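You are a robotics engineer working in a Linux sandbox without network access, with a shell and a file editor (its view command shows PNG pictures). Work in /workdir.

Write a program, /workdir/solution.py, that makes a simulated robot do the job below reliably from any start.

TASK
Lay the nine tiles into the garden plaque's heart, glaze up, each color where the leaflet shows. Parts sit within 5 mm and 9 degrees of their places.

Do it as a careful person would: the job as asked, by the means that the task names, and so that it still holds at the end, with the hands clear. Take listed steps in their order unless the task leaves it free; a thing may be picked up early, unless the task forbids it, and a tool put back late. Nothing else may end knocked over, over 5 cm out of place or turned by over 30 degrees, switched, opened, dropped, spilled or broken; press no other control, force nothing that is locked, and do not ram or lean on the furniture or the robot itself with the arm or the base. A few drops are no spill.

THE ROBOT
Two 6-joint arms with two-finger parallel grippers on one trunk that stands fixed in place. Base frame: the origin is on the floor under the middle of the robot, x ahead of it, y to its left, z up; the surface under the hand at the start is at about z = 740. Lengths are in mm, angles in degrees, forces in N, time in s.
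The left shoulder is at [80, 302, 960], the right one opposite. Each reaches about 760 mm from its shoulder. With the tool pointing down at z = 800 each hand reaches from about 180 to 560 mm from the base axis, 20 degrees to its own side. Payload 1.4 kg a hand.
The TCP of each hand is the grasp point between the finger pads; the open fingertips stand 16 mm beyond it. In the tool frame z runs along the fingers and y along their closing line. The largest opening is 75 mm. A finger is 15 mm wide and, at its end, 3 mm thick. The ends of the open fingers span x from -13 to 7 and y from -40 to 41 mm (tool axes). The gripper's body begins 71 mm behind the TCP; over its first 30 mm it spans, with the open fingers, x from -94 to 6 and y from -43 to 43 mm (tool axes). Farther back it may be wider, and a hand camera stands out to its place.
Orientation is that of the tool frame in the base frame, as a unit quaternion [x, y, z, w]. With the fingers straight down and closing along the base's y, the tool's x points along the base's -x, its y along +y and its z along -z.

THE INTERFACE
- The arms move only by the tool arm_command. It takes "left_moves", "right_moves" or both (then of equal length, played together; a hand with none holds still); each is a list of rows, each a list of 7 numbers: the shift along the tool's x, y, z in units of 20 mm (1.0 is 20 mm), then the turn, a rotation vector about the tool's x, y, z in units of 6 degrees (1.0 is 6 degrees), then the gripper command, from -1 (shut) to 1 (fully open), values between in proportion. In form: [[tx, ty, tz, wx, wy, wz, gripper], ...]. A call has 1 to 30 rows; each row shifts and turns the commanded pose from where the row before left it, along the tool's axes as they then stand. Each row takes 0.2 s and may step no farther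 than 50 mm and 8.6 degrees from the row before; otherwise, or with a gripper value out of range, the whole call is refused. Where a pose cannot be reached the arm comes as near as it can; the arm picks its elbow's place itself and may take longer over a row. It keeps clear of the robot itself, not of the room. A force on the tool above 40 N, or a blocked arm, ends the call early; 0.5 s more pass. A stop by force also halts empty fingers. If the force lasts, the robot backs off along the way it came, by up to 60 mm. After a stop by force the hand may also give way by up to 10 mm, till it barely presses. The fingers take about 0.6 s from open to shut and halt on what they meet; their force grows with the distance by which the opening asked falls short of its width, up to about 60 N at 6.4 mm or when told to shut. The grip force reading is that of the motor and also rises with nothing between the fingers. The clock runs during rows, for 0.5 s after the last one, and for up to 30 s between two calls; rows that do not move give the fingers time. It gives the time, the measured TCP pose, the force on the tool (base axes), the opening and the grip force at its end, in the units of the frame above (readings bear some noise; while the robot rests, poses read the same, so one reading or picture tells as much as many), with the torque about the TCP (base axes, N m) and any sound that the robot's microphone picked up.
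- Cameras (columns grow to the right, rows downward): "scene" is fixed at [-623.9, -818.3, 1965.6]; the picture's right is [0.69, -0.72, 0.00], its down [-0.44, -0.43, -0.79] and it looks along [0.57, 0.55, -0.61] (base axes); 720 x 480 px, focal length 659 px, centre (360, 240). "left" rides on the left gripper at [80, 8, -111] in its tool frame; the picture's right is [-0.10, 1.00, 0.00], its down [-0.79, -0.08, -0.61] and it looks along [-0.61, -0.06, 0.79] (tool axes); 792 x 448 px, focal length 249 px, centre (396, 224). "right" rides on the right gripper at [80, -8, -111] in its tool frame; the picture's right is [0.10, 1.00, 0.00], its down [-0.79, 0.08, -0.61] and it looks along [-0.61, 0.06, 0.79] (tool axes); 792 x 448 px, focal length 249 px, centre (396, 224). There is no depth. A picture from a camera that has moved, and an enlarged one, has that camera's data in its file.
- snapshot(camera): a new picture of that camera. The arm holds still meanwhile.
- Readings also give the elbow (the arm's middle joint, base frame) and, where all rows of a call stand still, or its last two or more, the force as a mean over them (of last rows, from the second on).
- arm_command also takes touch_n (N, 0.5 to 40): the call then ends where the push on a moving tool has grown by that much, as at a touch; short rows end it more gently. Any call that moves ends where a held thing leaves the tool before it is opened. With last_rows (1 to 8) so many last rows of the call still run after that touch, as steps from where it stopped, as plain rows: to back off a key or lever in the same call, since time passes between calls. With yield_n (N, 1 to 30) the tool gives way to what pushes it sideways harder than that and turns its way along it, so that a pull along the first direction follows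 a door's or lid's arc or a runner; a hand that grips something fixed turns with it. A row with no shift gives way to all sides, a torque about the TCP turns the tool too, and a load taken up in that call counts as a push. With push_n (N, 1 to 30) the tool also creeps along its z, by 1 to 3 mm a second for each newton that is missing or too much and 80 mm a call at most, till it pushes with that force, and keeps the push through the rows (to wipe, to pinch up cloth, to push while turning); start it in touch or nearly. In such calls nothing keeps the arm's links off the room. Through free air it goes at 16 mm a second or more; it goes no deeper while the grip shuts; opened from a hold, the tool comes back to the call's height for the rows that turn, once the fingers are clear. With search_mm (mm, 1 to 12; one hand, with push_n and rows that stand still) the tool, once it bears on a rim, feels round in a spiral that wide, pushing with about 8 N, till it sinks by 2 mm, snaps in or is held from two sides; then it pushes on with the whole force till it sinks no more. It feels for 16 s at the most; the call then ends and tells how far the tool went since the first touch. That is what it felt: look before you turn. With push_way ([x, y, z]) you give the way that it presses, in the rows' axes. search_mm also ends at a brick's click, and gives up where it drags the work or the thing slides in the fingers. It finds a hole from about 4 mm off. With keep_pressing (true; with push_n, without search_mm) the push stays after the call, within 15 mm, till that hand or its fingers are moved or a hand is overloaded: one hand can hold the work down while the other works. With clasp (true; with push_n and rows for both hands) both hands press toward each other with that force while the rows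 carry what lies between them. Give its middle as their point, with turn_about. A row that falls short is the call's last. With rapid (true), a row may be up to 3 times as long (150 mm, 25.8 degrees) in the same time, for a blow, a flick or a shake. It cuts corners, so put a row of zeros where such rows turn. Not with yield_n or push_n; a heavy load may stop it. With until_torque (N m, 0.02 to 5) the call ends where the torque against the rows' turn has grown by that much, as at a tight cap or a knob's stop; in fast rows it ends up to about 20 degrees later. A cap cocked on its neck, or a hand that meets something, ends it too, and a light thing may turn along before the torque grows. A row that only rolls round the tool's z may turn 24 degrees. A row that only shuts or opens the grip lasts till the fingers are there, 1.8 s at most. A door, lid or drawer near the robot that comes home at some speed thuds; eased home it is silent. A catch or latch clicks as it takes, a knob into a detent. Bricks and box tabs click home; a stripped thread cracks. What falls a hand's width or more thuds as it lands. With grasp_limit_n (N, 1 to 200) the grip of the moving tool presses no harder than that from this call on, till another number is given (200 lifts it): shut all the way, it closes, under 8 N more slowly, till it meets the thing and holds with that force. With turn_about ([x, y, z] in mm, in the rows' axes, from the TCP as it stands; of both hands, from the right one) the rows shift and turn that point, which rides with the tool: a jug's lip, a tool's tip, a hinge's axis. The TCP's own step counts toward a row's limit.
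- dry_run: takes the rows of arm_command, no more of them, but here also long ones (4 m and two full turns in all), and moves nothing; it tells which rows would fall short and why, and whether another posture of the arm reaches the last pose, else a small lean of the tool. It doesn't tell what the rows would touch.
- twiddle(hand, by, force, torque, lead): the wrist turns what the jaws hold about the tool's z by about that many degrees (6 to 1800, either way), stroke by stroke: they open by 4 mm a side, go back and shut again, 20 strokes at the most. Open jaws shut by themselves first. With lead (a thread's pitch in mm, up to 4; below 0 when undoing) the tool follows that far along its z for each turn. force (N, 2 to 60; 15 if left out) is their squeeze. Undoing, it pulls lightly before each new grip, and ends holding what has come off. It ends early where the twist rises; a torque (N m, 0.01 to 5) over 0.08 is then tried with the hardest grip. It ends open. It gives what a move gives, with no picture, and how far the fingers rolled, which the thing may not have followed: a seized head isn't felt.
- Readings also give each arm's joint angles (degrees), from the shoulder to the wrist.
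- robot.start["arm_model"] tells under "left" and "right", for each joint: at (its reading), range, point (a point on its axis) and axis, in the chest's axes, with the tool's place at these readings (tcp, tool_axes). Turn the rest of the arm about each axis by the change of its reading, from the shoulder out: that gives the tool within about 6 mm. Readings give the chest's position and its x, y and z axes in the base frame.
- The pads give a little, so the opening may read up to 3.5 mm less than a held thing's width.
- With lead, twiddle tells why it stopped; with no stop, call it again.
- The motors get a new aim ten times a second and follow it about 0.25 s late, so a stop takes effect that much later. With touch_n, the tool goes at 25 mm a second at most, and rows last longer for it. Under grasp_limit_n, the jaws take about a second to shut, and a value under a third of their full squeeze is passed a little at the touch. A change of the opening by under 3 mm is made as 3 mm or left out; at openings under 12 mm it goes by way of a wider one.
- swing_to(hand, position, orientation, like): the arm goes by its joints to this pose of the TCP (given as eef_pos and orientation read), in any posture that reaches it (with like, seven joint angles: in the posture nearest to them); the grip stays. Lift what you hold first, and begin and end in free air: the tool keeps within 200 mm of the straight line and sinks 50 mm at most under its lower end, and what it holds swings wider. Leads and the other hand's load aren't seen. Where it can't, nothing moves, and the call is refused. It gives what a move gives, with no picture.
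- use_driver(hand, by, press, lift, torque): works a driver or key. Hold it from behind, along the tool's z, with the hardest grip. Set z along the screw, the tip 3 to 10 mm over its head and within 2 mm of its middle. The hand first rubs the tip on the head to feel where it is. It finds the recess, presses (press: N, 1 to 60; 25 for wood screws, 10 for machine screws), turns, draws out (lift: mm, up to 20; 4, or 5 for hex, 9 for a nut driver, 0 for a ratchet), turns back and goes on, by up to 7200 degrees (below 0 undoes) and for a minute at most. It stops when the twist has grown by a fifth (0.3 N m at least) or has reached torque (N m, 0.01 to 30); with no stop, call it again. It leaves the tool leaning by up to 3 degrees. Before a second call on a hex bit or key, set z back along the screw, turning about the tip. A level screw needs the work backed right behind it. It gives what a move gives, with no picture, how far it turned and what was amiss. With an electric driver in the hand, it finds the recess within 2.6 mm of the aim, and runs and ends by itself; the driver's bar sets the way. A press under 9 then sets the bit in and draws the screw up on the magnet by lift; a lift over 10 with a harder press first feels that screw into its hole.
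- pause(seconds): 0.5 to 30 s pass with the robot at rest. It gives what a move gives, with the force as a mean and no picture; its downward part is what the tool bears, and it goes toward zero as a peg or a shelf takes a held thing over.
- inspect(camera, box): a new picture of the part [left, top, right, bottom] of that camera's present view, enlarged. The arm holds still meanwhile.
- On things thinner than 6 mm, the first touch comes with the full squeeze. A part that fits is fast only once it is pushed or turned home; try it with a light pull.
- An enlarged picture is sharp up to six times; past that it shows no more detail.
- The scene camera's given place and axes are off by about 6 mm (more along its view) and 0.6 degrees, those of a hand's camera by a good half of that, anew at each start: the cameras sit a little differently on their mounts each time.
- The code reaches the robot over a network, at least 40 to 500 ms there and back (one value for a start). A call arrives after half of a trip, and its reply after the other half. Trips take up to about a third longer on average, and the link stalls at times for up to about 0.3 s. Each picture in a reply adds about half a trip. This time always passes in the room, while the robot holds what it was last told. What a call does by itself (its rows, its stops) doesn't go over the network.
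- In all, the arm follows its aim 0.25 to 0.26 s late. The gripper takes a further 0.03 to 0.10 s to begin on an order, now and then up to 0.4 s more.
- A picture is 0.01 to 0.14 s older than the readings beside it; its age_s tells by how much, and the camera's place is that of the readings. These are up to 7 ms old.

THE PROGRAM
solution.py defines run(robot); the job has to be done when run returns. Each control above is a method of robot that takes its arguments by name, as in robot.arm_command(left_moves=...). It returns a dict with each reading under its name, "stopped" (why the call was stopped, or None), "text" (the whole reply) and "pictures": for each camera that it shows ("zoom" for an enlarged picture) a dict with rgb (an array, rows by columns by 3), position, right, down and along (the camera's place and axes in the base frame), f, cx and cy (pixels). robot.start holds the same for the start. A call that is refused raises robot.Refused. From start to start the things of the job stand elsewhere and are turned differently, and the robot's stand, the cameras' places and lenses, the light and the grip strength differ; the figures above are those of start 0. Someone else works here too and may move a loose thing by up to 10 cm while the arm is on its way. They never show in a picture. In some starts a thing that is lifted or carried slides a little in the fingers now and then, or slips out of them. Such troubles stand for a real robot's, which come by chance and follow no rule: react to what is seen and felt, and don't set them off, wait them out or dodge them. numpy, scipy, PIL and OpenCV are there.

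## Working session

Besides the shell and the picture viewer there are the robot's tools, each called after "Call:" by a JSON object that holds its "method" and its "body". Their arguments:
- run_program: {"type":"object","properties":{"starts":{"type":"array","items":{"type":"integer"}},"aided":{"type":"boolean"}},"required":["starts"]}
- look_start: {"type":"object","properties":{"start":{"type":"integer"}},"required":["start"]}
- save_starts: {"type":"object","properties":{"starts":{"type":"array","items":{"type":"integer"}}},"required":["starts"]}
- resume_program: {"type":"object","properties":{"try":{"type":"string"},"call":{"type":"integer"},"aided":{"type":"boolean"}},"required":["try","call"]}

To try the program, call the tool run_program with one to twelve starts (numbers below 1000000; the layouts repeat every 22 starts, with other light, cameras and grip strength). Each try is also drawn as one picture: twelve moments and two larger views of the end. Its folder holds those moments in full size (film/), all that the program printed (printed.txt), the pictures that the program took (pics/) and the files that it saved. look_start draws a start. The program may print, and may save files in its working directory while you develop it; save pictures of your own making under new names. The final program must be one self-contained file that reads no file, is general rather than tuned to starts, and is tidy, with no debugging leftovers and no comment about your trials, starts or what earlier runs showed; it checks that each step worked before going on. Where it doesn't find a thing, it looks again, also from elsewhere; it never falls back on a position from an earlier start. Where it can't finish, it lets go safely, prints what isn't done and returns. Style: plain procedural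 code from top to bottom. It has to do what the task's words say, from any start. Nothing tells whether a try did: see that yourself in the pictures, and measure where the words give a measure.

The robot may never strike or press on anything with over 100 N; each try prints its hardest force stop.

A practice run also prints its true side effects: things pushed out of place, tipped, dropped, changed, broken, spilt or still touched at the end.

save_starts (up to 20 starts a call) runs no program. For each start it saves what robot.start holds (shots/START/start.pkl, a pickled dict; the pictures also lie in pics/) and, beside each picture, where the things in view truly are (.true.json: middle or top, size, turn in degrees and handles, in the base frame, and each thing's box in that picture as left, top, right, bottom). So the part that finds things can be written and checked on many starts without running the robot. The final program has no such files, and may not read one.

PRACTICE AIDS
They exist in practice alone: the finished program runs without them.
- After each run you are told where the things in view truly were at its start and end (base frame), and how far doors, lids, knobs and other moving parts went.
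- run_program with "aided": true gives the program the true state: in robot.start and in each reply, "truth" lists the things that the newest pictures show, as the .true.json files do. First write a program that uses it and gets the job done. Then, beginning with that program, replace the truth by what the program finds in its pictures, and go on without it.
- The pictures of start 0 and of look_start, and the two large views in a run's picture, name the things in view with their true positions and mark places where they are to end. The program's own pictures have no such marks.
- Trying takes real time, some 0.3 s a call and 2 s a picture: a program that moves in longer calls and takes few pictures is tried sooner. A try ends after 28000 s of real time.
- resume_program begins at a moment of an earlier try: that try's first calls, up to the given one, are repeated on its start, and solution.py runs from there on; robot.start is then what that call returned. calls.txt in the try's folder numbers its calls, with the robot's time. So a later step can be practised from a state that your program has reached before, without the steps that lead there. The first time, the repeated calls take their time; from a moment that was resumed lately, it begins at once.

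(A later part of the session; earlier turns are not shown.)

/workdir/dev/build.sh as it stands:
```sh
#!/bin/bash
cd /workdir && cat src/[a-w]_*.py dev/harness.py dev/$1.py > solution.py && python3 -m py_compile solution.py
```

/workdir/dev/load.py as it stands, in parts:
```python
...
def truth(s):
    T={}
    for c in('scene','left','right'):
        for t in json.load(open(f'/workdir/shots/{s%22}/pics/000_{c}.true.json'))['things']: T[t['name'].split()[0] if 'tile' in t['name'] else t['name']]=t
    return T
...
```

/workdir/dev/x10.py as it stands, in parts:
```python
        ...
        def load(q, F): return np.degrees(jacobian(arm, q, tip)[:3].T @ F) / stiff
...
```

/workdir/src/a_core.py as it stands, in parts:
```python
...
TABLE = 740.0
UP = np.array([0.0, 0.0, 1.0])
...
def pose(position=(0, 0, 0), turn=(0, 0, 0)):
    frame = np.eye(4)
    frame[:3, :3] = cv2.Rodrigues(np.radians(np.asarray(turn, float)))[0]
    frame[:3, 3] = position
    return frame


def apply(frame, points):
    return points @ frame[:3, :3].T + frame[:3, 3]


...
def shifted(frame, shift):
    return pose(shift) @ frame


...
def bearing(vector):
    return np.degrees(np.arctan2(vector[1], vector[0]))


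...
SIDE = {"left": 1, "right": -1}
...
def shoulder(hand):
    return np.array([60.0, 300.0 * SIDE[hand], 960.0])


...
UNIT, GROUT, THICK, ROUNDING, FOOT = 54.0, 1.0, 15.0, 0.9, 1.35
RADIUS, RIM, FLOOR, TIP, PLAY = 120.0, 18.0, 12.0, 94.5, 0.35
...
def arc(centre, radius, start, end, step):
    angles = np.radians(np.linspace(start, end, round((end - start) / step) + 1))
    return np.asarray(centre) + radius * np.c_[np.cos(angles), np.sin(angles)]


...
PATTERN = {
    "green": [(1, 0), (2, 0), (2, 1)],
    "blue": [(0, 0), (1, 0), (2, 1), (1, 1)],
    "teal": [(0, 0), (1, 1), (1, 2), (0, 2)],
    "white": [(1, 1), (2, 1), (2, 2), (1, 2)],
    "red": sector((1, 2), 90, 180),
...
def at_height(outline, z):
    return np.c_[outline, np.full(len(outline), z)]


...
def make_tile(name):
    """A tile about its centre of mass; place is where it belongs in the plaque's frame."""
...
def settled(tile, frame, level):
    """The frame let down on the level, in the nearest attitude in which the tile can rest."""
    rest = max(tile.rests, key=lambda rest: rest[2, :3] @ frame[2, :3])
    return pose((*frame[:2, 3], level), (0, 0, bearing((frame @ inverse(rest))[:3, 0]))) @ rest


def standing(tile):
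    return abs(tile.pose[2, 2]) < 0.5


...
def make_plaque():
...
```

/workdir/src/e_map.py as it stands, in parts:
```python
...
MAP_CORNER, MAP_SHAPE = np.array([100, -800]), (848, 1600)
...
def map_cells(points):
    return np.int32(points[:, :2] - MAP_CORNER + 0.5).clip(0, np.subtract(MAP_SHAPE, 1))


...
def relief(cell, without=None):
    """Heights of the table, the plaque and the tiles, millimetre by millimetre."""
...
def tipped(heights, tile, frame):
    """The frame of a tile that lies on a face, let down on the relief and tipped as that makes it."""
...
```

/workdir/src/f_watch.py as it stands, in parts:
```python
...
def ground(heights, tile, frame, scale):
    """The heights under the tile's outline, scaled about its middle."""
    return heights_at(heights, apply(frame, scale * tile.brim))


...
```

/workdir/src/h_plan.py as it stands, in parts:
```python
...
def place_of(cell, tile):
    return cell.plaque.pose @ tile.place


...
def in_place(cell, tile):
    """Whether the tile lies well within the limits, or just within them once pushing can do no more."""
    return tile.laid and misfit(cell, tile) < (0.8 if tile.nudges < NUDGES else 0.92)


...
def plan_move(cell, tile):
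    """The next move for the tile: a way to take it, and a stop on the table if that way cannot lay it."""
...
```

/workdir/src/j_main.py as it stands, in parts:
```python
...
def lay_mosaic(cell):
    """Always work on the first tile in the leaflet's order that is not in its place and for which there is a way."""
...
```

```bash
cd /workdir; cat src/i_work.py src/j_main.py dev/harness.py dev/x0.py dev/x18.py
```

```text
# ---------------------------------------------------------------- handling the tiles

SQUEEZE = 45.0
HOVER = 30.0
CARRY = 52.0
EMPTY = 12.0


def come_down(cell, arm, goal, hold):
    """Line up a frame that rides on the tool above the goal and lower it there."""
    trim(cell, arm, goal, hold, 1.5, np.inf)
    hoist(cell, arm, goal, hold)
    log('  down', between(tool_of(arm) @ hold, goal), 'lead', arm.aim - arm.q)


def confirm(cell, arm, tile, reach):
    """Make sure that the tile still lies within reach mm of its pose."""
    known = tile.pose
    tile.lost = locate(cell, arm, tile, SLIGHT_TURN, 1.6 * reach) < SEEN
    if tile.lost or np.abs(between(known, tile.pose)).max() > reach:
        raise Setback(f"the {tile.name} tile is not where it was seen")


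def reach_down(cell, arm, tile, tip, opening, slack=np.inf):
    """Bring the fingertips, so far open, to a frame given in the tile's own, unless that has moved by more than slack."""
    planned, arm.goal = tile.pose, tile.pose @ tip @ inverse(FINGERTIP)
    fly(cell, arm, shifted(arm.goal, (SAFE - arm.goal[2, 3]) * UP), opening)
    confirm(cell, arm, tile, 15)
    travel(cell, arm, shifted(tile.pose @ tip @ inverse(FINGERTIP), HOVER * UP))
    confirm(cell, arm, tile, 8)
    if np.abs(between(planned, tile.pose)).max() > slack:
        raise Setback(f"the {tile.name} tile is not where it was seen")
    come_down(cell, arm, tile.pose @ tip, FINGERTIP)
    if arm.goal[2, 2] < -np.cos(np.radians(44)):
        confirm(cell, arm, tile, 6)
    trim(cell, arm, tile.pose @ tip, FINGERTIP, 1.5, 1.2)
    miss = between(tool_of(arm) @ FINGERTIP, tile.pose @ tip)
    log('  at rest', miss, 'lead', arm.aim - arm.q)
    if np.abs(miss[:3]).max() > (2.5 if opening else 4):
        raise Setback(f"the fingers did not come to rest at the {tile.name} tile")


def let_go(cell, arm):
    """Open the fingers a little and draw them straight up."""
    set_fingers(cell, arm, arm.width + 14)
    arm.held = None
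    rise(cell, arm, SAFE)


def lift(cell, arm):
    bottom = apply(tool_of(arm) @ arm.hold, arm.held.corners)[:, 2].min()
    rise(cell, arm, tool_of(arm)[2, 3] + TABLE + CARRY - bottom)
    if arm.width < EMPTY:
        raise Setback(f"the {arm.held.name} tile slipped out of the fingers")


def take(cell, tile, way):
    """Pinch the tile by the top of its sides and lift it."""
    arm, grip = way.arm, way.grip
    reach_down(cell, arm, tile, way.tool @ FINGERTIP, grip.opening)
    set_fingers(cell, arm, 0, grasp_limit_n=SQUEEZE)
    log('  closed', arm.width, round(grip.width, 1), DEV.reply[arm.hand + '_grasp_force'], between(tool_of(arm) @ FINGERTIP, tile.pose @ way.tool @ FINGERTIP))
    shallow = (tool_of(arm) @ FINGERTIP - tile.pose @ way.tool @ FINGERTIP)[2, 3] > 3
    if shallow or not (EMPTY if grip.rough else grip.width - 5) < arm.width < grip.width + 3 + 5 * grip.rough:
        tile.lost = True
        let_go(cell, arm)
        raise Setback(f"the fingers did not close on the {tile.name} tile")
    arm.held, arm.hold, tile.laid, tile.nudges = tile, inverse(tool_of(arm)) @ tile.pose, False, 0
    arm.hold[1, 3] -= apply(arm.hold, grip.point)[1]
    lift(cell, arm)


def release(cell, arm, frame, turns):
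    """Let go of the tile, which should come to lie in the frame, and see how it does lie."""
    tile = arm.held
    tile.pose, tile.lost = frame, True
    let_go(cell, arm)
    tile.lost = locate(cell, arm, tile, turns, 15) < SEEN


def set_down(cell, arm, stop):
    """Put the held tile down on the table."""
    arm.drift, arm.goal = np.zeros(6), stop @ inverse(arm.hold)
    travel(cell, arm, shifted(arm.goal, CARRY * UP))
    hoist(cell, arm, shifted(stop, -3 * UP), arm.hold)
    log('  set down', between(tool_of(arm) @ arm.hold, stop))
    release(cell, arm, settled(arm.held, tool_of(arm) @ arm.hold, TABLE), ANY_TURN)


def as_held(arm, turn=0):
    """The way that the arm holds its tile, taken as turned so much, and as the fingers are once it is let go."""
    return Record(arm=arm, tool=inverse(arm.hold @ pose(turn=(0, 0, turn))), hand=hand_points(arm.width + 10), cost=0)


def hover_over_place(cell, arm):
    """Carry the held tile over its place, level, and see how it and the plaque lie."""
    tile = arm.held
    for _ in range(4):
        place, heights = place_of(cell, tile), obstacles(cell, tile)
        cost, turn = min((awkwardness(as_held(arm, turn), shifted(place, (RELEASE + 8) * UP), heights), turn)
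                         for turn in tile.turns)
        if cost == np.inf:
            break
        above, arm.hold = shifted(place, (RELEASE + HOVER + 5) * UP), arm.hold @ pose(turn=(0, 0, turn))
        arm.goal = shifted(place, RELEASE * UP) @ inverse(arm.hold)
        travel(cell, arm, above @ inverse(arm.hold))
        see_held(cell, arm, 6)
        if np.abs(between(tile.pose, above)[3:]).max() < 3:
            return
    raise Setback(f"the {tile.name} tile does not come level over its place")


def lower_into_place(cell, arm):
    """Lower the held tile beside its neighbours and move it over its place; tells whether it came to rest there."""
    tile, way = arm.held, as_held(arm)
    entry, seat = seats(cell, tile)
    height = max(RELEASE, 2.5 - clearance(obstacles(cell, tile), apply(seat @ way.tool, way.hand)))
    come_down(cell, arm, shifted(entry, height * UP), arm.hold)
    trim(cell, arm, shifted(entry, height * UP), arm.hold, 2.5, 1.5)
    for count in range(8):
        see_held(cell, arm, 3)
        entry, seat = (shifted(frame, height * UP) for frame in seats(cell, tile))
        miss = between(tile.pose, seat)
        log('  miss', miss, 'lead', arm.aim - arm.q, 'height %.1f' % height)
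        if np.hypot(*miss[3:5]) > 5.5:
            break
        fits = wall_gap(cell, tile, tile.pose) > min(1.1, wall_gap(cell, tile, seat) - 0.5)
        log('   gap %.1f' % wall_gap(cell, tile, tile.pose))
        if fits and max(np.hypot(*miss[:2]), 0.75 * abs(miss[5])) < 1 + 0.2 * count and miss[2] > -3.5:
            return True
        if miss[2] < -3:
            trim(cell, arm, entry, arm.hold, 1.5, 1.5)
        trim(cell, arm, seat, arm.hold, 0.7, 1.5)
    return False


def lay(cell, arm):
    """Lay the held tile in its place."""
    tile, arm.drift = arm.held, np.zeros(6)
    for _ in range(2):
        hover_over_place(cell, arm)
        if lower_into_place(cell, arm):
            release(cell, arm, settled(tile, tile.pose, TABLE + FLOOR), SLIGHT_TURN)
            return
        lift(cell, arm)
    raise Setback(f"the {tile.name} tile did not come to rest over its place")


def move(cell, tile, way, stop):
    """Take the tile and lay it in its place, or put it down at the stop."""
    take(cell, tile, way)
    if stop is None:
        lay(cell, way.arm)
    else:
        set_down(cell, way.arm, stop)


def nudge(cell, tile, push):
    """Push the tile a little way with the side of a finger."""
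    arm = push.arm
    reach_down(cell, arm, tile, push.tip, push.opening, 1.5 + 0.3 * np.linalg.norm(push.stroke))
    tile.nudges += 1
    for share in np.linspace(0, 1, int(np.linalg.norm(push.stroke) / 5) + 2)[1:]:
        goal = shifted(tile.pose @ push.tip, share * push.stroke)
        trim(cell, arm, goal, FINGERTIP, 0.6 if share == 1 else 2, 2, rounds=5)
        log('  pushed', between(tool_of(arm) @ FINGERTIP, goal)[:3], 'lead', arm.aim - arm.q)
    trim(cell, arm, shifted(goal, -4 * direction(bearing(push.stroke))), FINGERTIP, 2, np.inf, rounds=3)
    tile.pose, tile.lost = shifted(tile.pose, 0.5 * push.stroke), True
    rise(cell, arm, SAFE)
    tile.lost = locate(cell, arm, tile, range(-30, 31, 5), 15) < SURE


def draw_nearer(cell, tile, pull):
    """Hook the shut fingers behind a far tile and draw it over the table toward the arm."""
    arm = pull.arm
    tile.pulls += 1
    reach_down(cell, arm, tile, pull.tip, 0)
    for share in np.linspace(0, 1, int(np.linalg.norm(pull.stroke) / 15) + 2)[1:]:
        goal = shifted(tile.pose @ pull.tip, share * pull.stroke)
        hoist(cell, arm, goal, FINGERTIP)
        log('  pulled', between(tool_of(arm) @ FINGERTIP, goal)[:3], 'lead', arm.aim - arm.q, DEV.reply[arm.hand + '_ft_force'])
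        trim(cell, arm, goal, FINGERTIP, 8, 2.5, rounds=2)
    tile.pose, tile.lost = shifted(tile.pose, 0.7 * pull.stroke), True
    rise(cell, arm, SAFE)
    tile.lost = locate(cell, arm, tile, ANY_TURN, 35) < SURE


def clear_hand(cell, arm):
    """After a setback, note the pose that failed unless the tile just slipped, put down what is held, and rise."""
    take_readings(arm, cell.robot.pause(seconds=0.6))
    if arm.goal is not None and not (arm.held and arm.width < EMPTY):
        arm.failures.append(arm.goal)
    for _ in range(3):
        with suppress(Setback):
            if arm.held and arm.width > EMPTY:
                lift(cell, arm)
                way, heights = as_held(arm), obstacles(cell, arm.held)
                stops = [stop for stop in free_stops(heights) if awkwardness(way, shifted(stop, 9 * UP), heights) < np.inf]
                here = settled(arm.held, tool_of(arm) @ arm.hold, TABLE + FLOOR + THICK)
                set_down(cell, arm, min(stops, key=lambda stop: strain(arm, stop @ way.tool)
                                        + np.linalg.norm(between(here, stop)) / 100, default=here))
    if arm.held:
        arm.held.pose, arm.held.lost = settled(arm.held, tool_of(arm) @ arm.hold, TABLE), True
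        let_go(cell, arm)
    rise(cell, arm, SAFE)


# ---------------------------------------------------------------- the job

def get_bearings(cell):
    """Calibrate both arms on the plaque, find the tiles and chart the table."""
    for arm in cell.arms:
        arm.sightings, arm.zero, arm.stand = [], np.zeros(6), np.zeros(3)
    cell.survey.clear()
    for arm in cell.arms:
        calibrate(cell, arm)
        survey(cell, arm)
    log('cal', [(len(arm.sightings), arm.zero, arm.stand) for arm in cell.arms], 'worst', adjust(cell), cell.plaque.pose[:3, 3], bearing(cell.plaque.pose[:3, 0]))
    if adjust(cell) > 5:
        raise Setback("the sightings of the plaque do not agree")
    views = survey_views(cell)
    for tile in cell.tiles:
        spot_tile(tile, views)
    chart(cell, views)


def advance(cell, tile):
    """Take one step that brings the tile nearer to its place; tells whether there was one."""
    tile.steps += 1
    if cell.plaque.lost:
        regain_plaque(cell)
        return True
    if tile.lost:
        find_again(cell, tile)
        return True
    way = stop = push = pull = None
    if standing(tile):
        push = plan_push(cell, tile, topples(tile))
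    elif not any(other.pose[2, 3] > tile.pose[2, 3] for other in strays_at(cell, tile, tile.pose)):
        free = not strays_at(cell, tile, place_of(cell, tile))
        if free and misfit(cell, tile) < 3.5:
            push = plan_push(cell, tile, pushes(tile, seats(cell, tile)[1]))
        tile.nudges = tile.nudges if push else NUDGES
        if in_place(cell, tile):
            return True
        if tile.nudges >= NUDGES:
            way, stop = plan_move(cell, tile) if tile.pose[2, 2] > 0 else plan_flip(cell, tile)
        if free and not on_plaque(cell, tile) and tile.pulls < 5 and (not way or out_of_easy_reach(cell, tile)):
            pull = plan_pull(cell, tile)
        if not (pull or way or push) and (free or on_plaque(cell, tile)):
            push = plan_push(cell, tile, shoves(cell, tile))
    log('PLAN', tile.name, 'standing' * bool(standing(tile)), way and (way.arm.hand, way.grip.heading, way.lean, 'rough' * way.grip.rough, 'direct' if stop is None else (stop[:2, 3].round(), round(bearing(stop[:3, 0])))), push and ('push', push.arm.hand, round(push.cost, 1), push.opening, push.stroke[:2].round(), 'z %.1f' % (tile.pose @ push.tip)[2, 3], 'lean %.0f' % np.degrees(np.arccos(-(tile.pose @ push.tip)[2, 2]))), pull and ('pull d %d' % np.hypot(*(tile.pose[:3, 3] - shoulder(pull.arm.hand))[:2])))
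    if pull:
        draw_nearer(cell, tile, pull)
    elif way:
        move(cell, tile, way, stop)
    elif push:
        nudge(cell, tile, push)
    else:
        tile.steps -= 1
    return bool(pull or way or push)


def attempt(cell, step, *arguments):
    """Run a step; after a setback, clear the hands. Gives the step's result, or True if it is worth another try."""
    for arm in cell.arms:
        arm.goal = None
    try:
        return step(cell, *arguments)
    except (Setback, cell.robot.Refused) as setback:
        log('SETBACK', setback)
        print(f"Setback: {setback}.")
        for arm in sorted(cell.arms, key=lambda arm: arm.parked):
            with suppress(Setback, cell.robot.Refused):
                clear_hand(cell, arm)
        return True


def inspect_mosaic(cell):
    """Look the laid tiles over from above."""
    if cell.plaque.lost:
        regain_plaque(cell)
    arm = look_down(cell, cell.plaque.pose[:3, 3])
    for tile in cell.tiles:
        if tile.laid:
            tile.lost = locate(cell, arm, tile, SLIGHT_TURN, 8) < SEEN


def lay_mosaic(cell):
    """Always work on the first tile in the leaflet's order that is not in its place and for which there is a way."""
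    for tile in cell.tiles:
        if tile.lost:
            attempt(cell, find_again, tile)
    for _ in range(4):
        for tile in cell.tiles:
            tile.steps = 0
        while any(attempt(cell, advance, tile) for tile in cell.tiles if not in_place(cell, tile) and tile.steps < 10):
            pass
        attempt(cell, inspect_mosaic)
        if all(in_place(cell, tile) for tile in cell.tiles):
            return


def run(robot):
    cell = Record(robot=robot, arms=[make_arm(robot, hand) for hand in SIDE], plaque=make_plaque(), survey=[],
                  tiles=[make_tile(name) for name in PATTERN], charted=np.zeros(np.array(MAP_SHAPE) // 4, bool))
    log('begin', begin(cell))
    for _ in range(3):
        if not attempt(cell, get_bearings):
            lay_mosaic(cell)
            break
    for arm in sorted(cell.arms, key=lambda arm: arm.parked):
        attempt(cell, park, arm)
    missing = [tile.name for tile in cell.tiles if not (tile.laid and misfit(cell, tile) < 1)]
    print(f"Not done: these tiles are not in their places: {', '.join(missing)}." if missing
          else "All nine tiles lie in their places.")


# ==== dev harness
import resource, pickle, time, traceback
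from copy import deepcopy
np.set_printoptions(precision=2, suppress=True, linewidth=200)
DEV = Record(looks=[], file=open('log.txt', 'w'), t=0.0, truth=None, reply=None, calls=0, moves=[], marks={}, off={})
def log(*a):
    print('%6.1f' % DEV.t, *a, file=DEV.file, flush=True)
class Spy:
    def __init__(self, robot):
        self.r, self.start, self.Refused = robot, robot.start, robot.Refused
    def __getattr__(self, name):
        def call(**kw):
            reply = getattr(self.r, name)(**kw)
            DEV.calls += 1
            DEV.t = reply.get('time_s', DEV.t)
            if reply.get('truth') is not None: DEV.truth = reply['truth']
            if name == 'arm_command':
                DEV.reply = reply
                extra = [l for l in reply['text'].split('\n') if not l.startswith(('left_', 'right_', 'chest', 'time_s')) and 'joints allow' not in l and 'stops so far' not in l]
                if reply['stopped'] or extra: log('TEXT', reply['stopped'], extra)
            return reply
        return call
_look, _send = look, send
def send(cell, arm, aims, **kw):
    q, aim = arm.q, arm.aim
    _send(cell, arm, aims, **kw)
    DEV.moves.append(dict(t=DEV.t, call=DEV.calls, hand=arm.hand, q0=q, aim0=aim, q=arm.q, aim=arm.aim, n=len(aims), width=arm.width, force=DEV.reply[arm.hand + '_ft_force'], by=traceback.extract_stack()[-2].name + '/' + traceback.extract_stack()[-3].name))
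BIN = open('looks.bin', 'wb')
def stash(data):
    at = BIN.tell(); BIN.write(data.tobytes()); BIN.flush()
    return at, len(data)
def look(cell, arm, around=None):
    view = _look(cell, arm, around)
    DEV.looks.append(dict(t=DEV.t, call=DEV.calls, hand=arm.hand, q=arm.q.copy(), width=arm.width, f=view.f, centre=view.centre, camera=view.camera,
        mount=arm.mount, png=stash(cv2.imencode('.jpg', view.image[..., ::-1], [cv2.IMWRITE_JPEG_QUALITY, 98, cv2.IMWRITE_JPEG_SAMPLING_FACTOR, cv2.IMWRITE_JPEG_SAMPLING_FACTOR_444])[1]), jpg=True, truth=DEV.truth, view=view,
        poses={b.name: b.pose for b in [cell.plaque, *cell.tiles]}, laid=[t.name for t in cell.tiles if t.laid], held=arm.held and arm.held.name, hold=arm.hold))
    if len(DEV.looks) > 1 and 'view' in DEV.looks[-2]:
        DEV.looks[-2].update(fitted=DEV.looks[-2].pop('view').camera)
    log('look', len(DEV.looks) - 1, arm.hand, 'f=%d' % view.f, 'call', DEV.calls)
    return view
def dump(cell):
    if DEV.looks and 'view' in DEV.looks[-1]: DEV.looks[-1].update(fitted=DEV.looks[-1].pop('view').camera)
    pickle.dump(dict(looks=DEV.looks, moves=DEV.moves, marks=DEV.marks, arms=[vars(a) for a in cell.arms], poses={b.name: b.pose for b in [cell.plaque, *cell.tiles]}), open('log.pkl', 'wb'))
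def mark(cell, name):
    DEV.marks[DEV.calls] = deepcopy(dict(arms=cell.arms, plaque=cell.plaque, tiles=cell.tiles, charted=cell.charted, lenses={h: {k: v for k, v in p.items()} for h, p in cell.robot.start['pictures'].items()} if not DEV.marks else None))
    log('MARK', name, 'call', DEV.calls, 'cpu %.0f' % time.process_time(), 'mem %d' % (resource.getrusage(resource.RUSAGE_SELF).ru_maxrss / 1024))
def begin(cell):
    cell.robot = Spy(cell.robot); DEV.cell = cell
def resumed(robot, run, call):
    marks = pickle.load(open('/workdir/runs/%s/log.pkl' % run, 'rb'))['marks']
    robot = Spy(robot); robot.start = dict(pictures=marks[min(marks)]['lenses']); DEV.calls = call
    m = marks[call]
    for a in m['arms']: a.gains = getattr(a, 'gains', np.ones(3))
    for a in m['arms']: a.goal, a.failures = None, []
    for t in m['tiles']: t.rests, t.brim = make_tile(t.name).rests, make_tile(t.name).brim
    DEV.cell = Record(robot=robot, arms=m['arms'], plaque=m['plaque'], tiles=m['tiles'], survey=[], charted=m['charted'])
    return DEV.cell
LIMIT = 2000
_advance, _run = advance, run
def advance(cell, tile):
    mark(cell, tile.name)
    assert DEV.t < LIMIT, 'dev time limit'
    return _advance(cell, tile)
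def run(robot):
    try:
        _run(robot)
    except Exception:
        log(traceback.format_exc()); print('EXC', traceback.format_exc()[-300:])
    log('END cpu %.0f' % time.process_time(), 'mem %d' % (resource.getrusage(resource.RUSAGE_SELF).ru_maxrss / 1024))
    dump(DEV.cell)

LIMIT = 2500
_lay, _set_down = lay, set_down
DEV.rng, DEV.drops = None, {}
def sabotage(cell, arm, where):
    if DEV.rng is None:
        DEV.rng = np.random.default_rng(int(abs(cell.robot.start['left_eef_pos'][0] * 100)))
        DEV.drops = {n: DEV.rng.random() for n in DEV.rng.choice(list(PATTERN), 3, replace=False)}
    tile, rng = arm.held, DEV.rng
    if tile.name not in DEV.drops: return
    share = DEV.drops.pop(tile.name)
    here = tool_of(arm)
    spot = here[:3, 3] + min(1, 0.2 + 1.1 * share) * (where[:3, 3] - here[:3, 3]) + np.r_[rng.uniform(-25, 25, 2), 0]
    lean = np.degrees(np.arcsin(here[2, 0] * -1))
    options = []
    for heading in range(0, 360, 15):
        for new in (lean - rng.uniform(35, 95), lean + rng.uniform(35, 60)):
            tool = tool_pose((*spot[:2], 0), heading, np.clip(new, -50, 58))
            low = min(apply(tool @ arm.hold, tile.corners)[:, 2].min() - 36, apply(tool, hand_points(60))[:, 2].min() - 42)
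            tool = shifted(tool, (TABLE - low) * UP)
            options.append((strain(arm, tool) + (tool @ arm.hold)[2, 2] * rng.uniform(0, 4) + abs(between(here, tool)[5]) / 90, tool))
    cost, tool = min(options, key=lambda o: o[0])
    if cost == np.inf: return
    travel(cell, arm, tool)
    log('SETBACK sabotage', tile.name, tool[:2, 3] - cell.plaque.pose[:2, 3], 'up %.1f' % (tool @ arm.hold)[2, 2])
    set_fingers(cell, arm, 75)
    rise(cell, arm, SAFE + 10)
    set_fingers(cell, arm, 0)
    raise Setback('dropped')
def lay(cell, arm):
    sabotage(cell, arm, place_of(cell, arm.held))
    _lay(cell, arm)
```

```bash
cd /workdir; cat dev/load.py; cat dev/sum.sh; cat dev/seg.sh; cat dev/ed.py; ls shots | head -40; grep -l "plan_move" dev/t*.py
```

```text
import glob,pickle,json,time,sys,os
for _f in sorted(glob.glob('/workdir/src/[a-w]_*.py')): exec(compile(open(_f).read(),_f,'exec'),globals())
np.set_printoptions(precision=2,suppress=True,linewidth=190)
def camera_of(p):
    out = np.eye(4)
    out[:3] = np.c_[p["right"], p["down"], p["along"], p["position"]]
    out[:3, :3] = Rotation.from_matrix(out[:3, :3]).as_matrix()
    return out
def draw(view, bodies, name=None, scale=2, others=None):
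    im = cv2.resize(view.image.astype(np.uint8), None, fx=scale, fy=scale, interpolation=cv2.INTER_CUBIC)
    bodies=[b for b in bodies if b.pose is not None]
    for body in bodies:
        rows = visible_edges(view, body, [b for b in (others or bodies) if b.name!='fingers'])
        if not len(rows): continue
        _, pixels, normal, _ = edge_geometry(view, body.pose, rows)
        offset, weight = find_edges(view, pixels, normal, 3)
        for u, o, w in zip(pixels, offset, weight):
            cv2.circle(im, tuple(((u + .5) * scale).astype(int)), 1, (0, 255, 0) if abs(o) < 1.2 and w > .3 else (255, 0, 0), -1)
    if name: save(im,name)
    return im
def save(im,name): cv2.imwrite('/workdir/tmp/' + name + '.png', np.ascontiguousarray(im[..., ::-1]))
def sheet(ims,cols,name):
    ims=list(ims);ims+=[ims[0]*0]*(-len(ims)%cols)
    save(np.vstack([np.hstack(ims[i:i+cols]) for i in range(0,len(ims),cols)]),name)
def truth(s):
    T={}
    for c in('scene','left','right'):
        for t in json.load(open(f'/workdir/shots/{s%22}/pics/000_{c}.true.json'))['things']: T[t['name'].split()[0] if 'tile' in t['name'] else t['name']]=t
    return T
def load_run(d):
    R=pickle.load(open(glob.glob(f'/workdir/runs/{d}/log.pkl')[0],'rb'));R['arms']={a['hand']:Record(**a) for a in R['arms']}
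    for a in R['arms'].values(): a.drift=np.zeros(6)
    if isinstance(R['looks'][0]['png'],tuple):
        blob=np.fromfile(f'/workdir/runs/{d}/looks.bin',np.uint8)
        for e in R['looks']: e['png']=blob[e['png'][0]:sum(e['png'])]
    return R
def view_of(R,i,final=True):
    e=R['looks'][i];arm=R['arms'][e['hand']]
    cam=tool_at(arm,e['q'])@arm.mount if final else e['camera']
    return make_view(dict(rgb=cv2.imdecode(e['png'],1)[...,::-1] if e.get('jpg') else cv2.imdecode(e['png'],1),f=e['f'],cx=e['centre'][0]+.5,cy=e['centre'][1]+.5),cam,cam@inverse(arm.mount if final else e['mount']),e['width'])

def log(*a): print(*a)
def scene_at(R,i,after=True):
    """view, plaque, tiles as fitted after look i"""
    v=view_of(R,i,False);e=R['looks'][i]
    if after: v.camera=e['fitted']
    P=(R['looks'][i+1]['poses'] if i+1<len(R['looks']) else R['poses']) if after else e['poses']
    B=[make_plaque()]+[make_tile(n) for n in PATTERN]
    for b in B: b.pose=P[b.name]; b.laid=b.name in e['laid']
    if e['held'] and after:
        n=R['looks'][min(i+1,len(R['looks'])-1)]
        for b in B:
            if b.name==e['held']: b.pose=v.camera@inverse(e['mount'])@(n['hold'] if n['hand']==e['hand'] else e['hold'])
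    return v,B
def show(run,ids,cols=2,marks=True):
    R=load_run(run);ims=[]
    for i in ids:
        v,B=scene_at(R,i);im=draw(v,B if marks else [],scale=1)
        im=np.ascontiguousarray(cv2.resize(im,(792,448))[::-1,::-1]);cv2.putText(im,str(i),(5,25),0,.8,(255,255,0),2);ims.append(im)
    sheet(ims,cols,'a')
def moves(run,t0,t1):
    R=load_run(run)
    for m in R['moves']:
        if t0<=m['t']<=t1:
            a=R['arms'][m['hand']];a.drift=np.zeros(6)
            print('%.1f %-18s n%2d'%(m['t'],m['by'][:18],m['n']),'z %.1f aimz %.1f'%(tool_at(a,m['q'])[2,3],tool_at(a,m['aim'])[2,3]),'dq',m['q']-m['q0'],'lead',m['aim']-m['q'],'F',np.array(m['force']))
    print(m['q'])

def nominal_mount(hand):
    s = SIDE[hand]
    along, right = (v / np.linalg.norm(v) for v in (np.array([-80, -8 * s, 104]), np.array([-0.1 * s, 1, 0])))
    frame = pose((80, 8 * s, -111))
    frame[:3, :3] = np.c_[right, np.cross(along, right), along]
    return frame



def pick(R,t,k=0):
    return max(i for i,e in enumerate(R['looks']) if e['t']<=t+0.06)+k
def gallery(items,cols=2,marks=True,size=(792,448)):
    ims=[];cache={}
    for run,t,k in items:
        R=cache.get(run) or cache.setdefault(run,load_run(run));i=pick(R,t,k) if t is not None else k
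        v,B=scene_at(R,i);im=draw(v,B if marks else [],scale=1)
        im=np.ascontiguousarray(cv2.resize(im,size,interpolation=cv2.INTER_AREA)[::-1,::-1]);cv2.putText(im,'%s #%d t%d'%(run[-3:],i,R['looks'][i]['t']),(5,25),0,.7,(255,255,0),2);ims.append(im)
    sheet(ims,cols,'a')

class Replay:
    """cell + look emulation from the looks recorded at one arm pose"""
    def __init__(self,run,t,R=None):
        self.R=R=R or load_run(run); i=pick(R,t); e=R['looks'][i]
        self.ids=[j for j,x in enumerate(R['looks']) if x['hand']==e['hand'] and abs(x['t']-e['t'])<0.01]
        first=R['looks'][self.ids[0]]; self.truth=e['truth']
        B=[make_plaque()]+[make_tile(n) for n in PATTERN]
        for b in B: b.pose=first['poses'][b.name]; b.laid=b.name in first['laid']; b.lost=b.pose is None
        arms=[copy(a) for a in R['arms'].values()]
        for a in arms: a.failures=[]; a.goal=None; a.held=None; a.drift=np.zeros(6)
        self.arm=arm=[a for a in arms if a.hand==e['hand']][0]; arm.q=e['q']; arm.width=e['width']; arm.mount=e['mount']
        arm.drift=between(tool_of(arm),first['camera']@inverse(arm.mount))
        self.cell=Record(arms=arms,plaque=B[0],tiles=B[1:],charted=np.ones(np.array(MAP_SHAPE)//4,bool),survey=[]); self.T={b.name:b for b in B}
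    def look(self,cell,arm,around=None):
        best=None
        for j in self.ids:
            v=view_of(self.R,j,False); v.camera=tool_of(arm)@arm.mount
            if around is None: key=-v.f
            else:
                px=project(v,around.mean(0)+0.72*(around-around.mean(0)))[0]
                key=(round(((px>0)&(px<(792,448))).all(1).mean(),1),v.f)
            if best is None or key>best[0]: best=(key,v)
        self.view=best[1]
        return best[1]
#!/bin/bash
# sum.sh run [t0]
grep -E "PLAN|SETBACK|REGAIN" /workdir/runs/$1/log.txt | awk -v a=${2:-0} '$1>=a' | sed 's/array//g; s/np.float64//g; s/  */ /g; s/; the commanded pose.*//; s/[][(),'"'"']//g; s/ None$//; s/PLAN //; s/SETBACK the/!!/; s/ tile / /; s/stopped short: stopped in//; s/  */ /g; s/\.0 / /g' | cut -c1-${W:-95} | paste -sd'|' | fold -w 4000
#!/bin/bash
# seg.sh run t0 t1 [exclude]
awk -v a=$2 -v b=$3 '$1>=a && $1<=b' /workdir/runs/$1/log.txt | grep -v " look \|MARK\|${4:-zzzz}" | sed 's/array//g; s/np.float64//g; s/  */ /g; s/\[ /[/g; s/ \]/]/g' | cut -c1-${W:-170}
def edit(p, *pairs):
    p='/workdir/'+p; s=open(p).read()
    for a,b in pairs:
        if isinstance(a,tuple):
            i=s.index(a[0]); j=s.index(a[1],i) if a[1] else len(s); s=s[:i]+b+s[j:]
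        else:
            assert a in s,(p,a); s=s.replace(a,b)
    open(p,'w').write(s)
0
1
10
11
12
13
14
15
16
17
18
19
2
20
21
25
3
35
39
4
47
5
57
6
69
7
8
9
91
dev/t14.py
```

```bash
cd /workdir/dev; cat t14.py; cat t39.py t40.py t41.py | head -80; python3 - <<'E'
import json
d=json.load(open('/workdir/shots/0/pics/000_scene.true.json'))
for t in d['things']: print({k:v for k,v in t.items() if k!='box'})
E
```

```text
exec(open('load.py').read())
def true_cell(s,dx=0):
    T=truth(s)
    arms=[Record(hand=h,zero=np.zeros(6),stand=np.array([-dx,0,0.]),drift=np.zeros(6)) for h in SIDE]
    cell=Record(arms=arms,plaque=make_plaque(),tiles=[make_tile(n) for n in PATTERN],charted=np.ones(np.array(MAP_SHAPE)//4,np.uint8))
    cell.charted[:15]=0
    cell.plaque.pose=pose((*(T['garden plaque']['centre'][:2] if 'garden plaque' in T else {3:(565,-50),5:(515,50),11:(515,100)}.get(s%22,(515,-50))),740),(0,0,-45))
    for t in cell.tiles:
        if t.name in T:
            t.pose=pose((*T[t.name]['centre'][:2],747.5),(0,0,T[t.name]['yaw']))
            t.pose=t.pose@pose(np.r_[-(t.outline.min(0)+t.outline.max(0))/2,0])
    for n,t in T.items():
        if 'jar' in n: cv2.fillPoly(cell.charted,[map_cells(arc(t['centre'][:2],35,0,350,10))[:,::-1].copy()//4],0)
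    cell.charted=cell.charted>0
    return cell
if __name__=='__main__':
    dx=float(sys.argv[1])
    for s in map(int,sys.argv[2:]):
        cell=true_cell(s,dx);out=[];t0=time.time()
        for t in cell.tiles:
            o=t.name[:2]+':'
            for k in range(3):
                way,stop=plan_move(cell,t)
                if way is None: o+='NONE%d'%min(np.hypot(*(t.pose[:3,3]-shoulder(h))[:2]) for h in SIDE);break
                o+='%s%d'%(way.arm.hand[0].upper(),way.lean)+('~%.1f'%way.grip.cost if way.grip.rough else '')
                if stop is None: break
                o+='>';t.pose=stop
            t.pose=cell.plaque.pose@t.place;out.append(o)
        print(s,' '.join(out),'%.0fs'%(time.time()-t0),flush=True)
exec(open('load.py').read())
run=sys.argv[1]
R=load_run(run);m=R['marks'][min(R['marks'])]
cell=Record(arms=m['arms'],plaque=m['plaque'],tiles=m['tiles'],charted=m['charted'])
ims=[]
for i,e in enumerate(R['looks']):
    if e['f']<260 and e['call']<min(R['marks']) and len(ims)<24:
        v=view_of(R,i);cell.charted=m['charted']&False;chart(cell,[v])
        shape=cell.charted.shape;points = at_height(4.0 * np.indices(shape).reshape(2, -1).T + MAP_CORNER + 2, TABLE)
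        px,d=project(v,points);px=px.reshape(*shape,2)
        im=look_up(v.image,px)*((look_up(v.free,px)>0)&(d.reshape(shape)>20))[...,None]
        im[cell.charted]=im[cell.charted]*0.5+(0,0,127)
        ims.append(np.uint8(im[::-1,::-1]))
sheet(ims,4,'a')
exec(open('t14.py').read().split("if __name__")[0])
cell=true_cell(3,0)
for t in cell.tiles: t.pose=None
for name in ('yellow','white','green'):
    t=[t for t in cell.tiles if t.name==name][0]
    for d in (700,715,725):
        o=[];t0=time.time()
        for yaw in range(0,360 if name!='white' else 90,45 if name!='white' else 22):
            t.pose=pose((60+d,300,747.5),(0,0,yaw));p=plan_pull(cell,t)
            o.append(p and 'l%d r%d d%d g%d'%(p.lean,p.roll,p.depth,p.gain))
        print(name,d,o,'%.1f'%((time.time()-t0)/len(o)),flush=True)
    t.pose=None
exec(open('load.py').read())
import resource
mem=lambda: resource.getrusage(resource.RUSAGE_SELF).ru_maxrss/1024
R=load_run('029_start3'); print('loaded',mem())
ids=[i for i,e in enumerate(R['looks'][:26]) if e['f']<260]
views=[view_of(R,i) for i in ids]; print(len(views),mem())
t=time.time()
P=make_plaque(); print(find_plaque(views[0],P,[]),time.time()-t,mem())
views=[view_of(R,i) for i in ids]
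T=[make_tile(n) for n in PATTERN]
for tile in T: spot_tile(tile,views)
print(time.time()-t,mem())
{'name': 'teal mosaic tile', 'centre': [350.0, 309.0, 747.0], 'size': [52.0, 105.0, 15.0], 'yaw': -9.0, 'tilt': 0, 'foot_top_z': [740.0, 755.0]}
{'name': 'orange mosaic tile', 'centre': [445.0, 375.0, 747.0], 'size': [52.0, 52.0, 15.0], 'yaw': -142.0, 'tilt': 0, 'foot_top_z': [740.0, 755.0]}
{'name': 'green mosaic tile', 'centre': [685.0, 405.0, 747.0], 'size': [51.0, 51.0, 15.0], 'yaw': 87.0, 'tilt': 0, 'foot_top_z': [740.0, 755.0]}
{'name': 'yellow mosaic tile', 'centre': [604.0, 328.0, 747.0], 'size': [50.0, 36.0, 15.0], 'yaw': -25.0, 'tilt': 0, 'foot_top_z': [740.0, 755.0]}
{'name': 'pink mosaic tile', 'centre': [412.0, 541.0, 747.0], 'size': [52.0, 52.0, 15.0], 'yaw': -139.0, 'tilt': 0, 'foot_top_z': [740.0, 755.0]}
{'name': 'blue mosaic tile', 'centre': [339.0, -201.0, 747.0], 'size': [103.0, 52.0, 15.0], 'yaw': -73.0, 'tilt': 0, 'foot_top_z': [740.0, 755.0]}
{'name': 'red mosaic tile', 'centre': [482.0, -195.0, 747.0], 'size': [52.0, 52.0, 15.0], 'yaw': -89.0, 'tilt': 0, 'foot_top_z': [740.0, 755.0]}
{'name': 'purple mosaic tile', 'centre': [502.0, -126.0, 747.0], 'size': [36.0, 50.0, 15.0], 'yaw': 70.0, 'tilt': 0, 'foot_top_z': [740.0, 755.0]}
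{'name': 'white mosaic tile', 'centre': [602.0, -191.0, 747.0], 'size': [52.0, 52.0, 15.0], 'yaw': -65.0, 'tilt': 0, 'foot_top_z': [740.0, 755.0]}
{'name': 'green candle jar', 'centre': [465.0, -515.0, 771.0], 'size': [56.0, 56.0, 62.0], 'yaw': -90.0, 'tilt': 0, 'foot_top_z': [740.0, 802.0]}
{'name': 'purple candle jar', 'centre': [515.0, -430.0, 771.0], 'size': [56.0, 56.0, 62.0], 'yaw': -90.0, 'tilt': 0, 'foot_top_z': [740.0, 802.0]}
{'name': 'blue candle jar', 'centre': [560.0, -515.0, 771.0], 'size': [56.0, 56.0, 62.0], 'yaw': -90.0, 'tilt': 0, 'foot_top_z': [740.0, 802.0]}
{'name': 'garden plaque', 'centre': [515.0, 100.0, 749.0], 'size': [238.0, 238.0, 18.0], 'yaw': -90.0, 'tilt': 0, 'foot_top_z': [740.0, 758.0]}
{'name': 'wick bar', 'centre': [575.0, -600.0, 748.0], 'size': [76.0, 16.0, 16.0], 'yaw': 2.0, 'tilt': 0, 'foot_top_z': [740.0, 756.0]}
{'name': 'wick bar', 'centre': [580.0, -648.0, 748.0], 'size': [76.0, 16.0, 16.0], 'yaw': -1.0, 'tilt': 0, 'foot_top_z': [740.0, 756.0]}
```

```bash
cd /workdir/dev; cat > t42.py <<'E'
exec(open('load.py').read())
PY={0:100,1:0,2:-100,3:-50,4:-50,5:50,6:100,7:-100,8:50,9:-100,10:-100,11:100,12:0,13:-100,14:0,15:0,16:-100,17:-50,18:-100,19:-100,20:-100}
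def true_cell(s,dx=0):
    T=truth(s)
    arms=[Record(hand=h,zero=np.zeros(6),stand=np.array([-dx,0,0.]),drift=np.zeros(6),failures=[],goal=None,parked=False,held=None) for h in SIDE]
    cell=Record(arms=arms,plaque=make_plaque(),tiles=[make_tile(n) for n in PATTERN],charted=np.ones(np.array(MAP_SHAPE)//4,np.uint8))
    cell.charted[:15]=0
    y=T['garden plaque']['centre'][1] if 'garden plaque' in T else PY.get(s%22,T['purple candle jar']['centre'][1]+530 if 'purple candle jar' in T else 0)
    cell.plaque.pose=pose((565 if s%22 in(3,4) else 515,y,740),(0,0,-135+90*0))@pose()
    cell.plaque.pose=pose((565 if s%22 in(3,4) else 515,y,740),(0,0,-45))
    for t in cell.tiles:
        if t.name in T:
            t.pose=pose((*T[t.name]['centre'][:2],747.5),(0,0,T[t.name]['yaw']))
            t.pose=t.pose@pose(np.r_[-(t.outline.min(0)+t.outline.max(0))/2,0]); t.lost=False
    for n,t in T.items():
        if 'jar' in n: cv2.fillPoly(cell.charted,[map_cells(arc(t['centre'][:2],35,0,350,10))[:,::-1].copy()//4],0)
    cell.charted=cell.charted>0
    return cell
if __name__=='__main__':
    dx=float(sys.argv[1])
    for s in map(int,sys.argv[2:]):
        cell=true_cell(s,dx);out=[];t0=time.time()
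        for t in cell.tiles:
            o=t.name[:2]+':'
            if t.pose is None: t.pose=cell.plaque.pose@t.place; t.lost=False; t.laid=True; out.append(o+'?'); continue
            for k in range(3):
                way,stop=plan_move(cell,t)
                if way is None: o+='NONE%d(x%d)'%(min(np.hypot(*(t.pose[:3,3]-shoulder(h))[:2]) for h in SIDE),t.pose[0,3]);break
                o+='%s%d'%(way.arm.hand[0].upper(),way.lean)+('~%.1f'%way.grip.cost if way.grip.rough else '')
                if stop is None: break
                o+='>';t.pose=stop
            t.pose=cell.plaque.pose@t.place;t.laid=True;out.append(o)
        print(s,' '.join(out),'%.0fs'%(time.time()-t0),flush=True)
E
export OMP_NUM_THREADS=1; (python3 t42.py 0 0 1 2 3 4 5 6 7 8 9 10 > /tmp/a.txt 2>&1 & python3 t42.py 0 11 12 13 14 15 16 17 18 19 20 21 > /tmp/b.txt 2>&1; wait); cat /tmp/a.txt /tmp/b.txt
```

```text
0 gr:L46~5.9>L15 bl:L32 te:L0 wh:R42 re:R0>L15 pi:L0 pu:R8>L21 ye:L27 or:L0>L37 15s
1 gr:L32 bl:R15 te:L21 wh:R27 re:R42 pi:L0>L37 pu:R15 ye:L32>R21 or:L21>R37 13s
2 gr:R50>R8 bl:R0 te:L21>R8 wh:R15 re:R27 pi:L0>R37 pu:R8 ye:L21>R15 or:L0>R0 14s
3 gr:L0>R21 bl:R21 te:L15>R27 wh:R53~7.8>R32 re:R42 pi:L50 pu:R27 ye:L53~5.6>R27 or:L15>R42 21s
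4 gr:L0>R21 bl:R21 te:L15>R27 wh:R32 re:R0>L37 pi:L0>R46 pu:R21 ye:L27>R27 or:L0>R42 14s
5 gr:L21 bl:R21 te:L32>L0 wh:R37 re:R8>L15 pi:L32 pu:R27 ye:R27 or:L37 14s
6 gr:L21>L15 bl:R32 te:L0 wh:R42 re:R0>L15 pi:L27 pu:R27 ye:L46>L27 or:L37 18s
7 gr:L32>R8 bl:R8 te:L0>R8 wh:R15 re:R0>R27 pi:L8>R37 pu:R32>R0 ye:L0>R15 or:L0>R0 25s
8 gr:L21 bl:R21 te:L0 wh:R32 re:L21 pi:L32 pu:R21 ye:L8>R27 or:L32 15s
9 gr:L15>R8 bl:R8 te:L0>R8 wh:R42 re:R27 pi:L0>R37 pu:R46 ye:L27>R0 or:L0>R0 16s
10 gr:L32>R8 bl:R8 te:R15 wh:R21 re:R0>R27 pi:L0>R37 pu:R8 ye:R15 or:L0>R0 15s
11 gr:L53>L15 bl:R32 te:L21 wh:R42 re:R8>L15 pi:L27 pu:L21 ye:L32 or:L32 13s
12 gr:L42>R15 bl:R15 te:L21 wh:R27 re:R15>L21 pi:L37 pu:R32 ye:L0>R21 or:L0>R37 15s
13 gr:L50>R8 bl:R8 te:L0>R8 wh:R21 re:R27 pi:L0>R37 pu:R27 ye:L27>R0 or:R32 12s
14 gr:L32 bl:R15 te:R21 wh:R32 re:R0>L21 pi:L37 pu:R15 ye:L0>R21 or:L0>R37 17s
15 gr:L0>R15 bl:R15 te:L27 wh:R27 re:R0>L21 pi:L32 pu:R21 ye:L32>R21 or:L0>R37 14s
16 gr:L46~5.9>R8 bl:R8 te:L15>R8 wh:R15 re:R42~5.7>R27 pi:L0>R37 pu:R0 ye:R15 or:L0>R0 20s
17 gr:L46~6.2>R8 bl:R8 te:L15>R15 wh:R21 re:R8>L27 pi:L53~5.6>R37 pu:R15 ye:L0>R21 or:L0>R32 28s
18 gr:L21>R8 bl:R8 te:R8 wh:R15 re:R27 pi:L42~5.7>R37 pu:R15 ye:L0>R15 or:R27 21s
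19 gr:L42>R8 bl:R8 te:L0>R8 wh:R15 re:R15>R27 pi:L0>R37 pu:R8 ye:L32>R0 or:L0>R0 18s
20 gr:L8>R8 bl:R8 te:R32 wh:R15 re:R27 pi:L0>R37 pu:R37 ye:L37>R15 or:L0>R0 15s
21 gr:L27>R15 bl:R15 te:L21 wh:R27 re:R42 pi:L37 pu:R32 ye:L27>R21 or:L42 9s
```

```bash
cd /workdir/dev; cat > t43.py <<'E'
exec(open('t42.py').read().split("if __name__")[0])
OUT=[]
def log(*a): pass
def land(cell,t,frame):
    t.pose=tipped(relief(cell,t),t,frame) if abs(frame[2,2])>.5 else frame
    t.laid=np.abs(apply(t.pose, at_height(t.outline, -THICK / 2))[:, 2] - TABLE - FLOOR).max() < 1
def move(cell,t,way,stop):
    t.nudges=0
    if stop is None: t.pose=place_of(cell,t); t.laid=True; OUT.append(t.name[:2]+':lay')
    elif abs(stop[2,2])<0.5: t.pose=settled(t,pose(stop[:3,3],(0,0,bearing(stop[:3,0]))),TABLE); t.laid=False; OUT.append(t.name[:2]+':flip')
    else: t.pose=stop; t.laid=False; OUT.append(t.name[:2]+':stop'+'~'*way.grip.rough)
def nudge(cell,t,push):
    t.nudges+=1
    if standing(t): land(cell,t,pose((*(t.pose[:2,3]+push.stroke[:2]),800))); OUT.append(t.name[:2]+':topple')
    else: land(cell,t,shifted(t.pose,push.stroke*(1,1,0)*0.8)); OUT.append(t.name[:2]+':push%d'%np.linalg.norm(push.stroke))
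def draw_nearer(cell,t,pull):
    t.pulls+=1; t.pose=shifted(t.pose,pull.stroke); OUT.append(t.name[:2]+':pull')
def inspect_mosaic(cell): pass
for seed in range(int(sys.argv[1]),int(sys.argv[2])):
    rng=np.random.default_rng(seed); cell=true_cell(seed%22); cell.robot=Record(Refused=ValueError if 0 else Setback)
    k=rng.integers(9); OUT.clear(); t0=time.time()
    for t in cell.tiles[:k]: t.pose=place_of(cell,t); t.laid=True; t.lost=False
    for t in cell.tiles[k+1:]:
        if t.pose is None: t.pose=pose((300,rng.uniform(-400,400),747.5)); t.lost=False
    t=cell.tiles[k]; t.lost=False
    off=rng.normal(0,45,2); rest=t.rests[rng.choice([0,0,0,0,1,len(t.rests)-1])]
    f=pose((*(place_of(cell,t)[:2,3]+off),0),(0,0,rng.uniform(0,360) if rng.random()<.5 else rng.normal(-45,15)))
    h=ground(relief(cell,t),t,f,0.8).max(); land(cell,t,shifted(f@rest,h*UP))
    d='%s off %s up %.2f z %.0f'%(t.name,off.round(),t.pose[2,2],t.pose[2,3]-740)
    lay_mosaic(cell)
    print(seed,'OK ' if all(in_place(cell,t) for t in cell.tiles) else 'FAIL',d,' '.join(OUT[:14]),len(OUT),'%.0fs'%(time.time()-t0),flush=True)
E
export OMP_NUM_THREADS=1; (timeout 500 python3 t43.py 0 20 > /tmp/a.txt 2>&1 & timeout 500 python3 t43.py 20 40 > /tmp/b.txt 2>&1; wait); cat /tmp/a.txt /tmp/b.txt
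```

```text
0 FAIL yellow off [-6. 29.] up 0.73 z 34  0 5s
1 OK  red off [37. 15.] up 1.00 z 26 re:lay pi:stop pi:lay pu:lay ye:stop ye:lay or:stop or:lay 8 9s
2 OK  yellow off [-24. -19.] up 1.00 z 34 ye:lay or:stop or:lay 3 3s
3 OK  yellow off [-115.   19.] up 1.00 z 26 ye:lay or:stop or:lay 3 3s
4 OK  purple off [-8. 75.] up 0.00 z 40 pu:topple pu:lay ye:stop ye:lay or:stop or:lay 6 7s
5 OK  purple off [-60. -11.] up -1.00 z 26 pu:flip pu:lay ye:lay or:lay 4 6s
6 OK  red off [  80. -115.] up 1.00 z 26 re:stop re:lay pi:lay pu:lay ye:stop ye:lay or:lay 7 12s
7 OK  orange off [ 13. -12.] up 0.97 z 30 or:stop or:lay 2 3s
8 OK  purple off [-60. -61.] up 0.91 z 13 pu:lay ye:stop ye:lay or:lay 4 7s
9 OK  white off [ 11. -75.] up 0.00 z 44 wh:topple wh:lay re:lay pi:stop pi:lay pu:pull pu:lay ye:stop ye:lay or:stop or:lay 11 18s
10 OK  purple off [-33. -35.] up 0.00 z 31 pu:topple pu:lay ye:lay or:stop or:lay 5 8s
11 OK  blue off [61. 55.] up 1.00 z 20 bl:lay te:lay wh:lay re:stop re:lay pi:lay pu:lay ye:lay or:lay 9 12s
12 FAIL pink off [47. 33.] up 0.66 z -15 pu:lay ye:stop ye:lay or:stop or:lay 5 26s
13 OK  orange off [-139.   43.] up 0.00 z 49 or:topple or:lay 2 2s
14 OK  blue off [-44. -71.] up -0.83 z 26 bl:flip bl:lay te:lay wh:lay re:stop re:lay pi:lay pu:lay ye:stop ye:lay or:stop or:lay 12 18s
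15 OK  orange off [ 35. -64.] up -0.87 z 18 or:push38 or:flip or:lay 3 8s
16 OK  red off [28. 47.] up 0.88 z 23 re:lay pi:stop pi:lay pu:lay ye:lay or:stop or:lay 7 13s
17 OK  purple off [ 15. -24.] up 0.00 z 31 pu:topple pu:lay ye:stop ye:lay or:stop or:lay 6 9s
18 OK  orange off [-51.  30.] up 1.00 z 34 or:lay 1 1s
19 OK  pink off [45. 19.] up 1.00 z 26 pi:stop pi:lay pu:lay ye:stop ye:lay or:stop or:lay 7 9s
20 OK  orange off [54. 63.] up 1.00 z 26 or:stop~ or:lay 2 3s
21 OK  teal off [ 68. -80.] up -0.99 z 32 te:flip te:lay wh:lay re:lay pi:lay pu:lay ye:stop ye:lay or:lay 9 8s
22 OK  purple off [-54. -59.] up 0.84 z 16 pu:lay ye:lay or:stop or:lay 4 4s
23 OK  green off [10. -3.] up -1.00 z 20 gr:flip gr:lay bl:lay te:lay wh:lay re:lay pi:stop pi:lay pu:lay ye:stop ye:lay or:stop or:lay 13 14s
24 OK  white off [ 15. -52.] up 0.94 z 27 wh:lay re:lay pi:stop pi:lay pu:lay ye:stop ye:lay or:stop or:lay 9 11s
25 OK  red off [ -0. -24.] up 0.91 z 32 re:lay pi:lay pu:lay ye:pull ye:stop ye:lay or:stop or:lay 8 19s
26 OK  yellow off [-136.   52.] up 1.00 z 26 ye:lay or:stop or:lay 3 5s
27 OK  green off [35. 43.] up -1.00 z 20 gr:flip gr:lay bl:lay te:stop te:lay wh:lay re:stop re:lay pi:lay pu:lay ye:lay or:lay 12 13s
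28 OK  pink off [  6. -10.] up 0.00 z 49 pi:topple pi:lay pu:lay ye:stop ye:lay or:lay 6 9s
29 OK  orange off [ 2. -7.] up 0.98 z 31 or:stop or:lay 2 3s
30 OK  green off [ 33. -44.] up 1.00 z 26 gr:lay bl:lay te:lay wh:lay re:lay pi:lay pu:lay ye:stop ye:lay or:lay 10 15s
31 OK  red off [12. 27.] up 0.00 z 40 re:topple re:lay pi:stop pi:lay pu:pull pu:lay ye:stop ye:lay or:stop or:lay 10 17s
32 OK  yellow off [34. -1.] up 1.00 z 26 ye:lay or:stop or:lay 3 5s
33 OK  yellow off [-25.  26.] up 1.00 z 34 ye:lay or:lay 2 4s
34 OK  green off [-57. 116.] up 1.00 z 26 gr:lay bl:lay te:lay wh:lay re:stop re:lay pi:lay pu:lay ye:stop ye:lay or:stop or:lay 12 18s
35 OK  green off [35. 52.] up 1.00 z 20 gr:lay bl:lay te:stop te:lay wh:lay re:lay pi:stop pi:lay pu:lay ye:stop ye:lay or:lay 12 14s
36 OK  white off [-13. -12.] up 0.87 z 35 wh:lay re:stop re:lay pi:lay pu:lay ye:stop ye:lay or:stop or:lay 9 13s
37 OK  blue off [-21. -59.] up -1.00 z 26 bl:stop bl:flip bl:lay te:lay wh:lay re:stop re:lay pi:lay pu:lay ye:stop ye:lay or:stop or:lay 13 16s
38 OK  teal off [ 6. 12.] up 0.99 z 23 te:push20 te:push23 te:push24 te:lay wh:lay re:pull re:lay pi:stop pi:lay pu:lay ye:lay or:stop or:lay 13 27s
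39 OK  orange off [13.  8.] up 0.99 z 25 or:stop or:lay 2 2s
```

```bash
cd /workdir; dev/build.sh x0; cp -r src tmp/src_040
```

```text
(no output)
```

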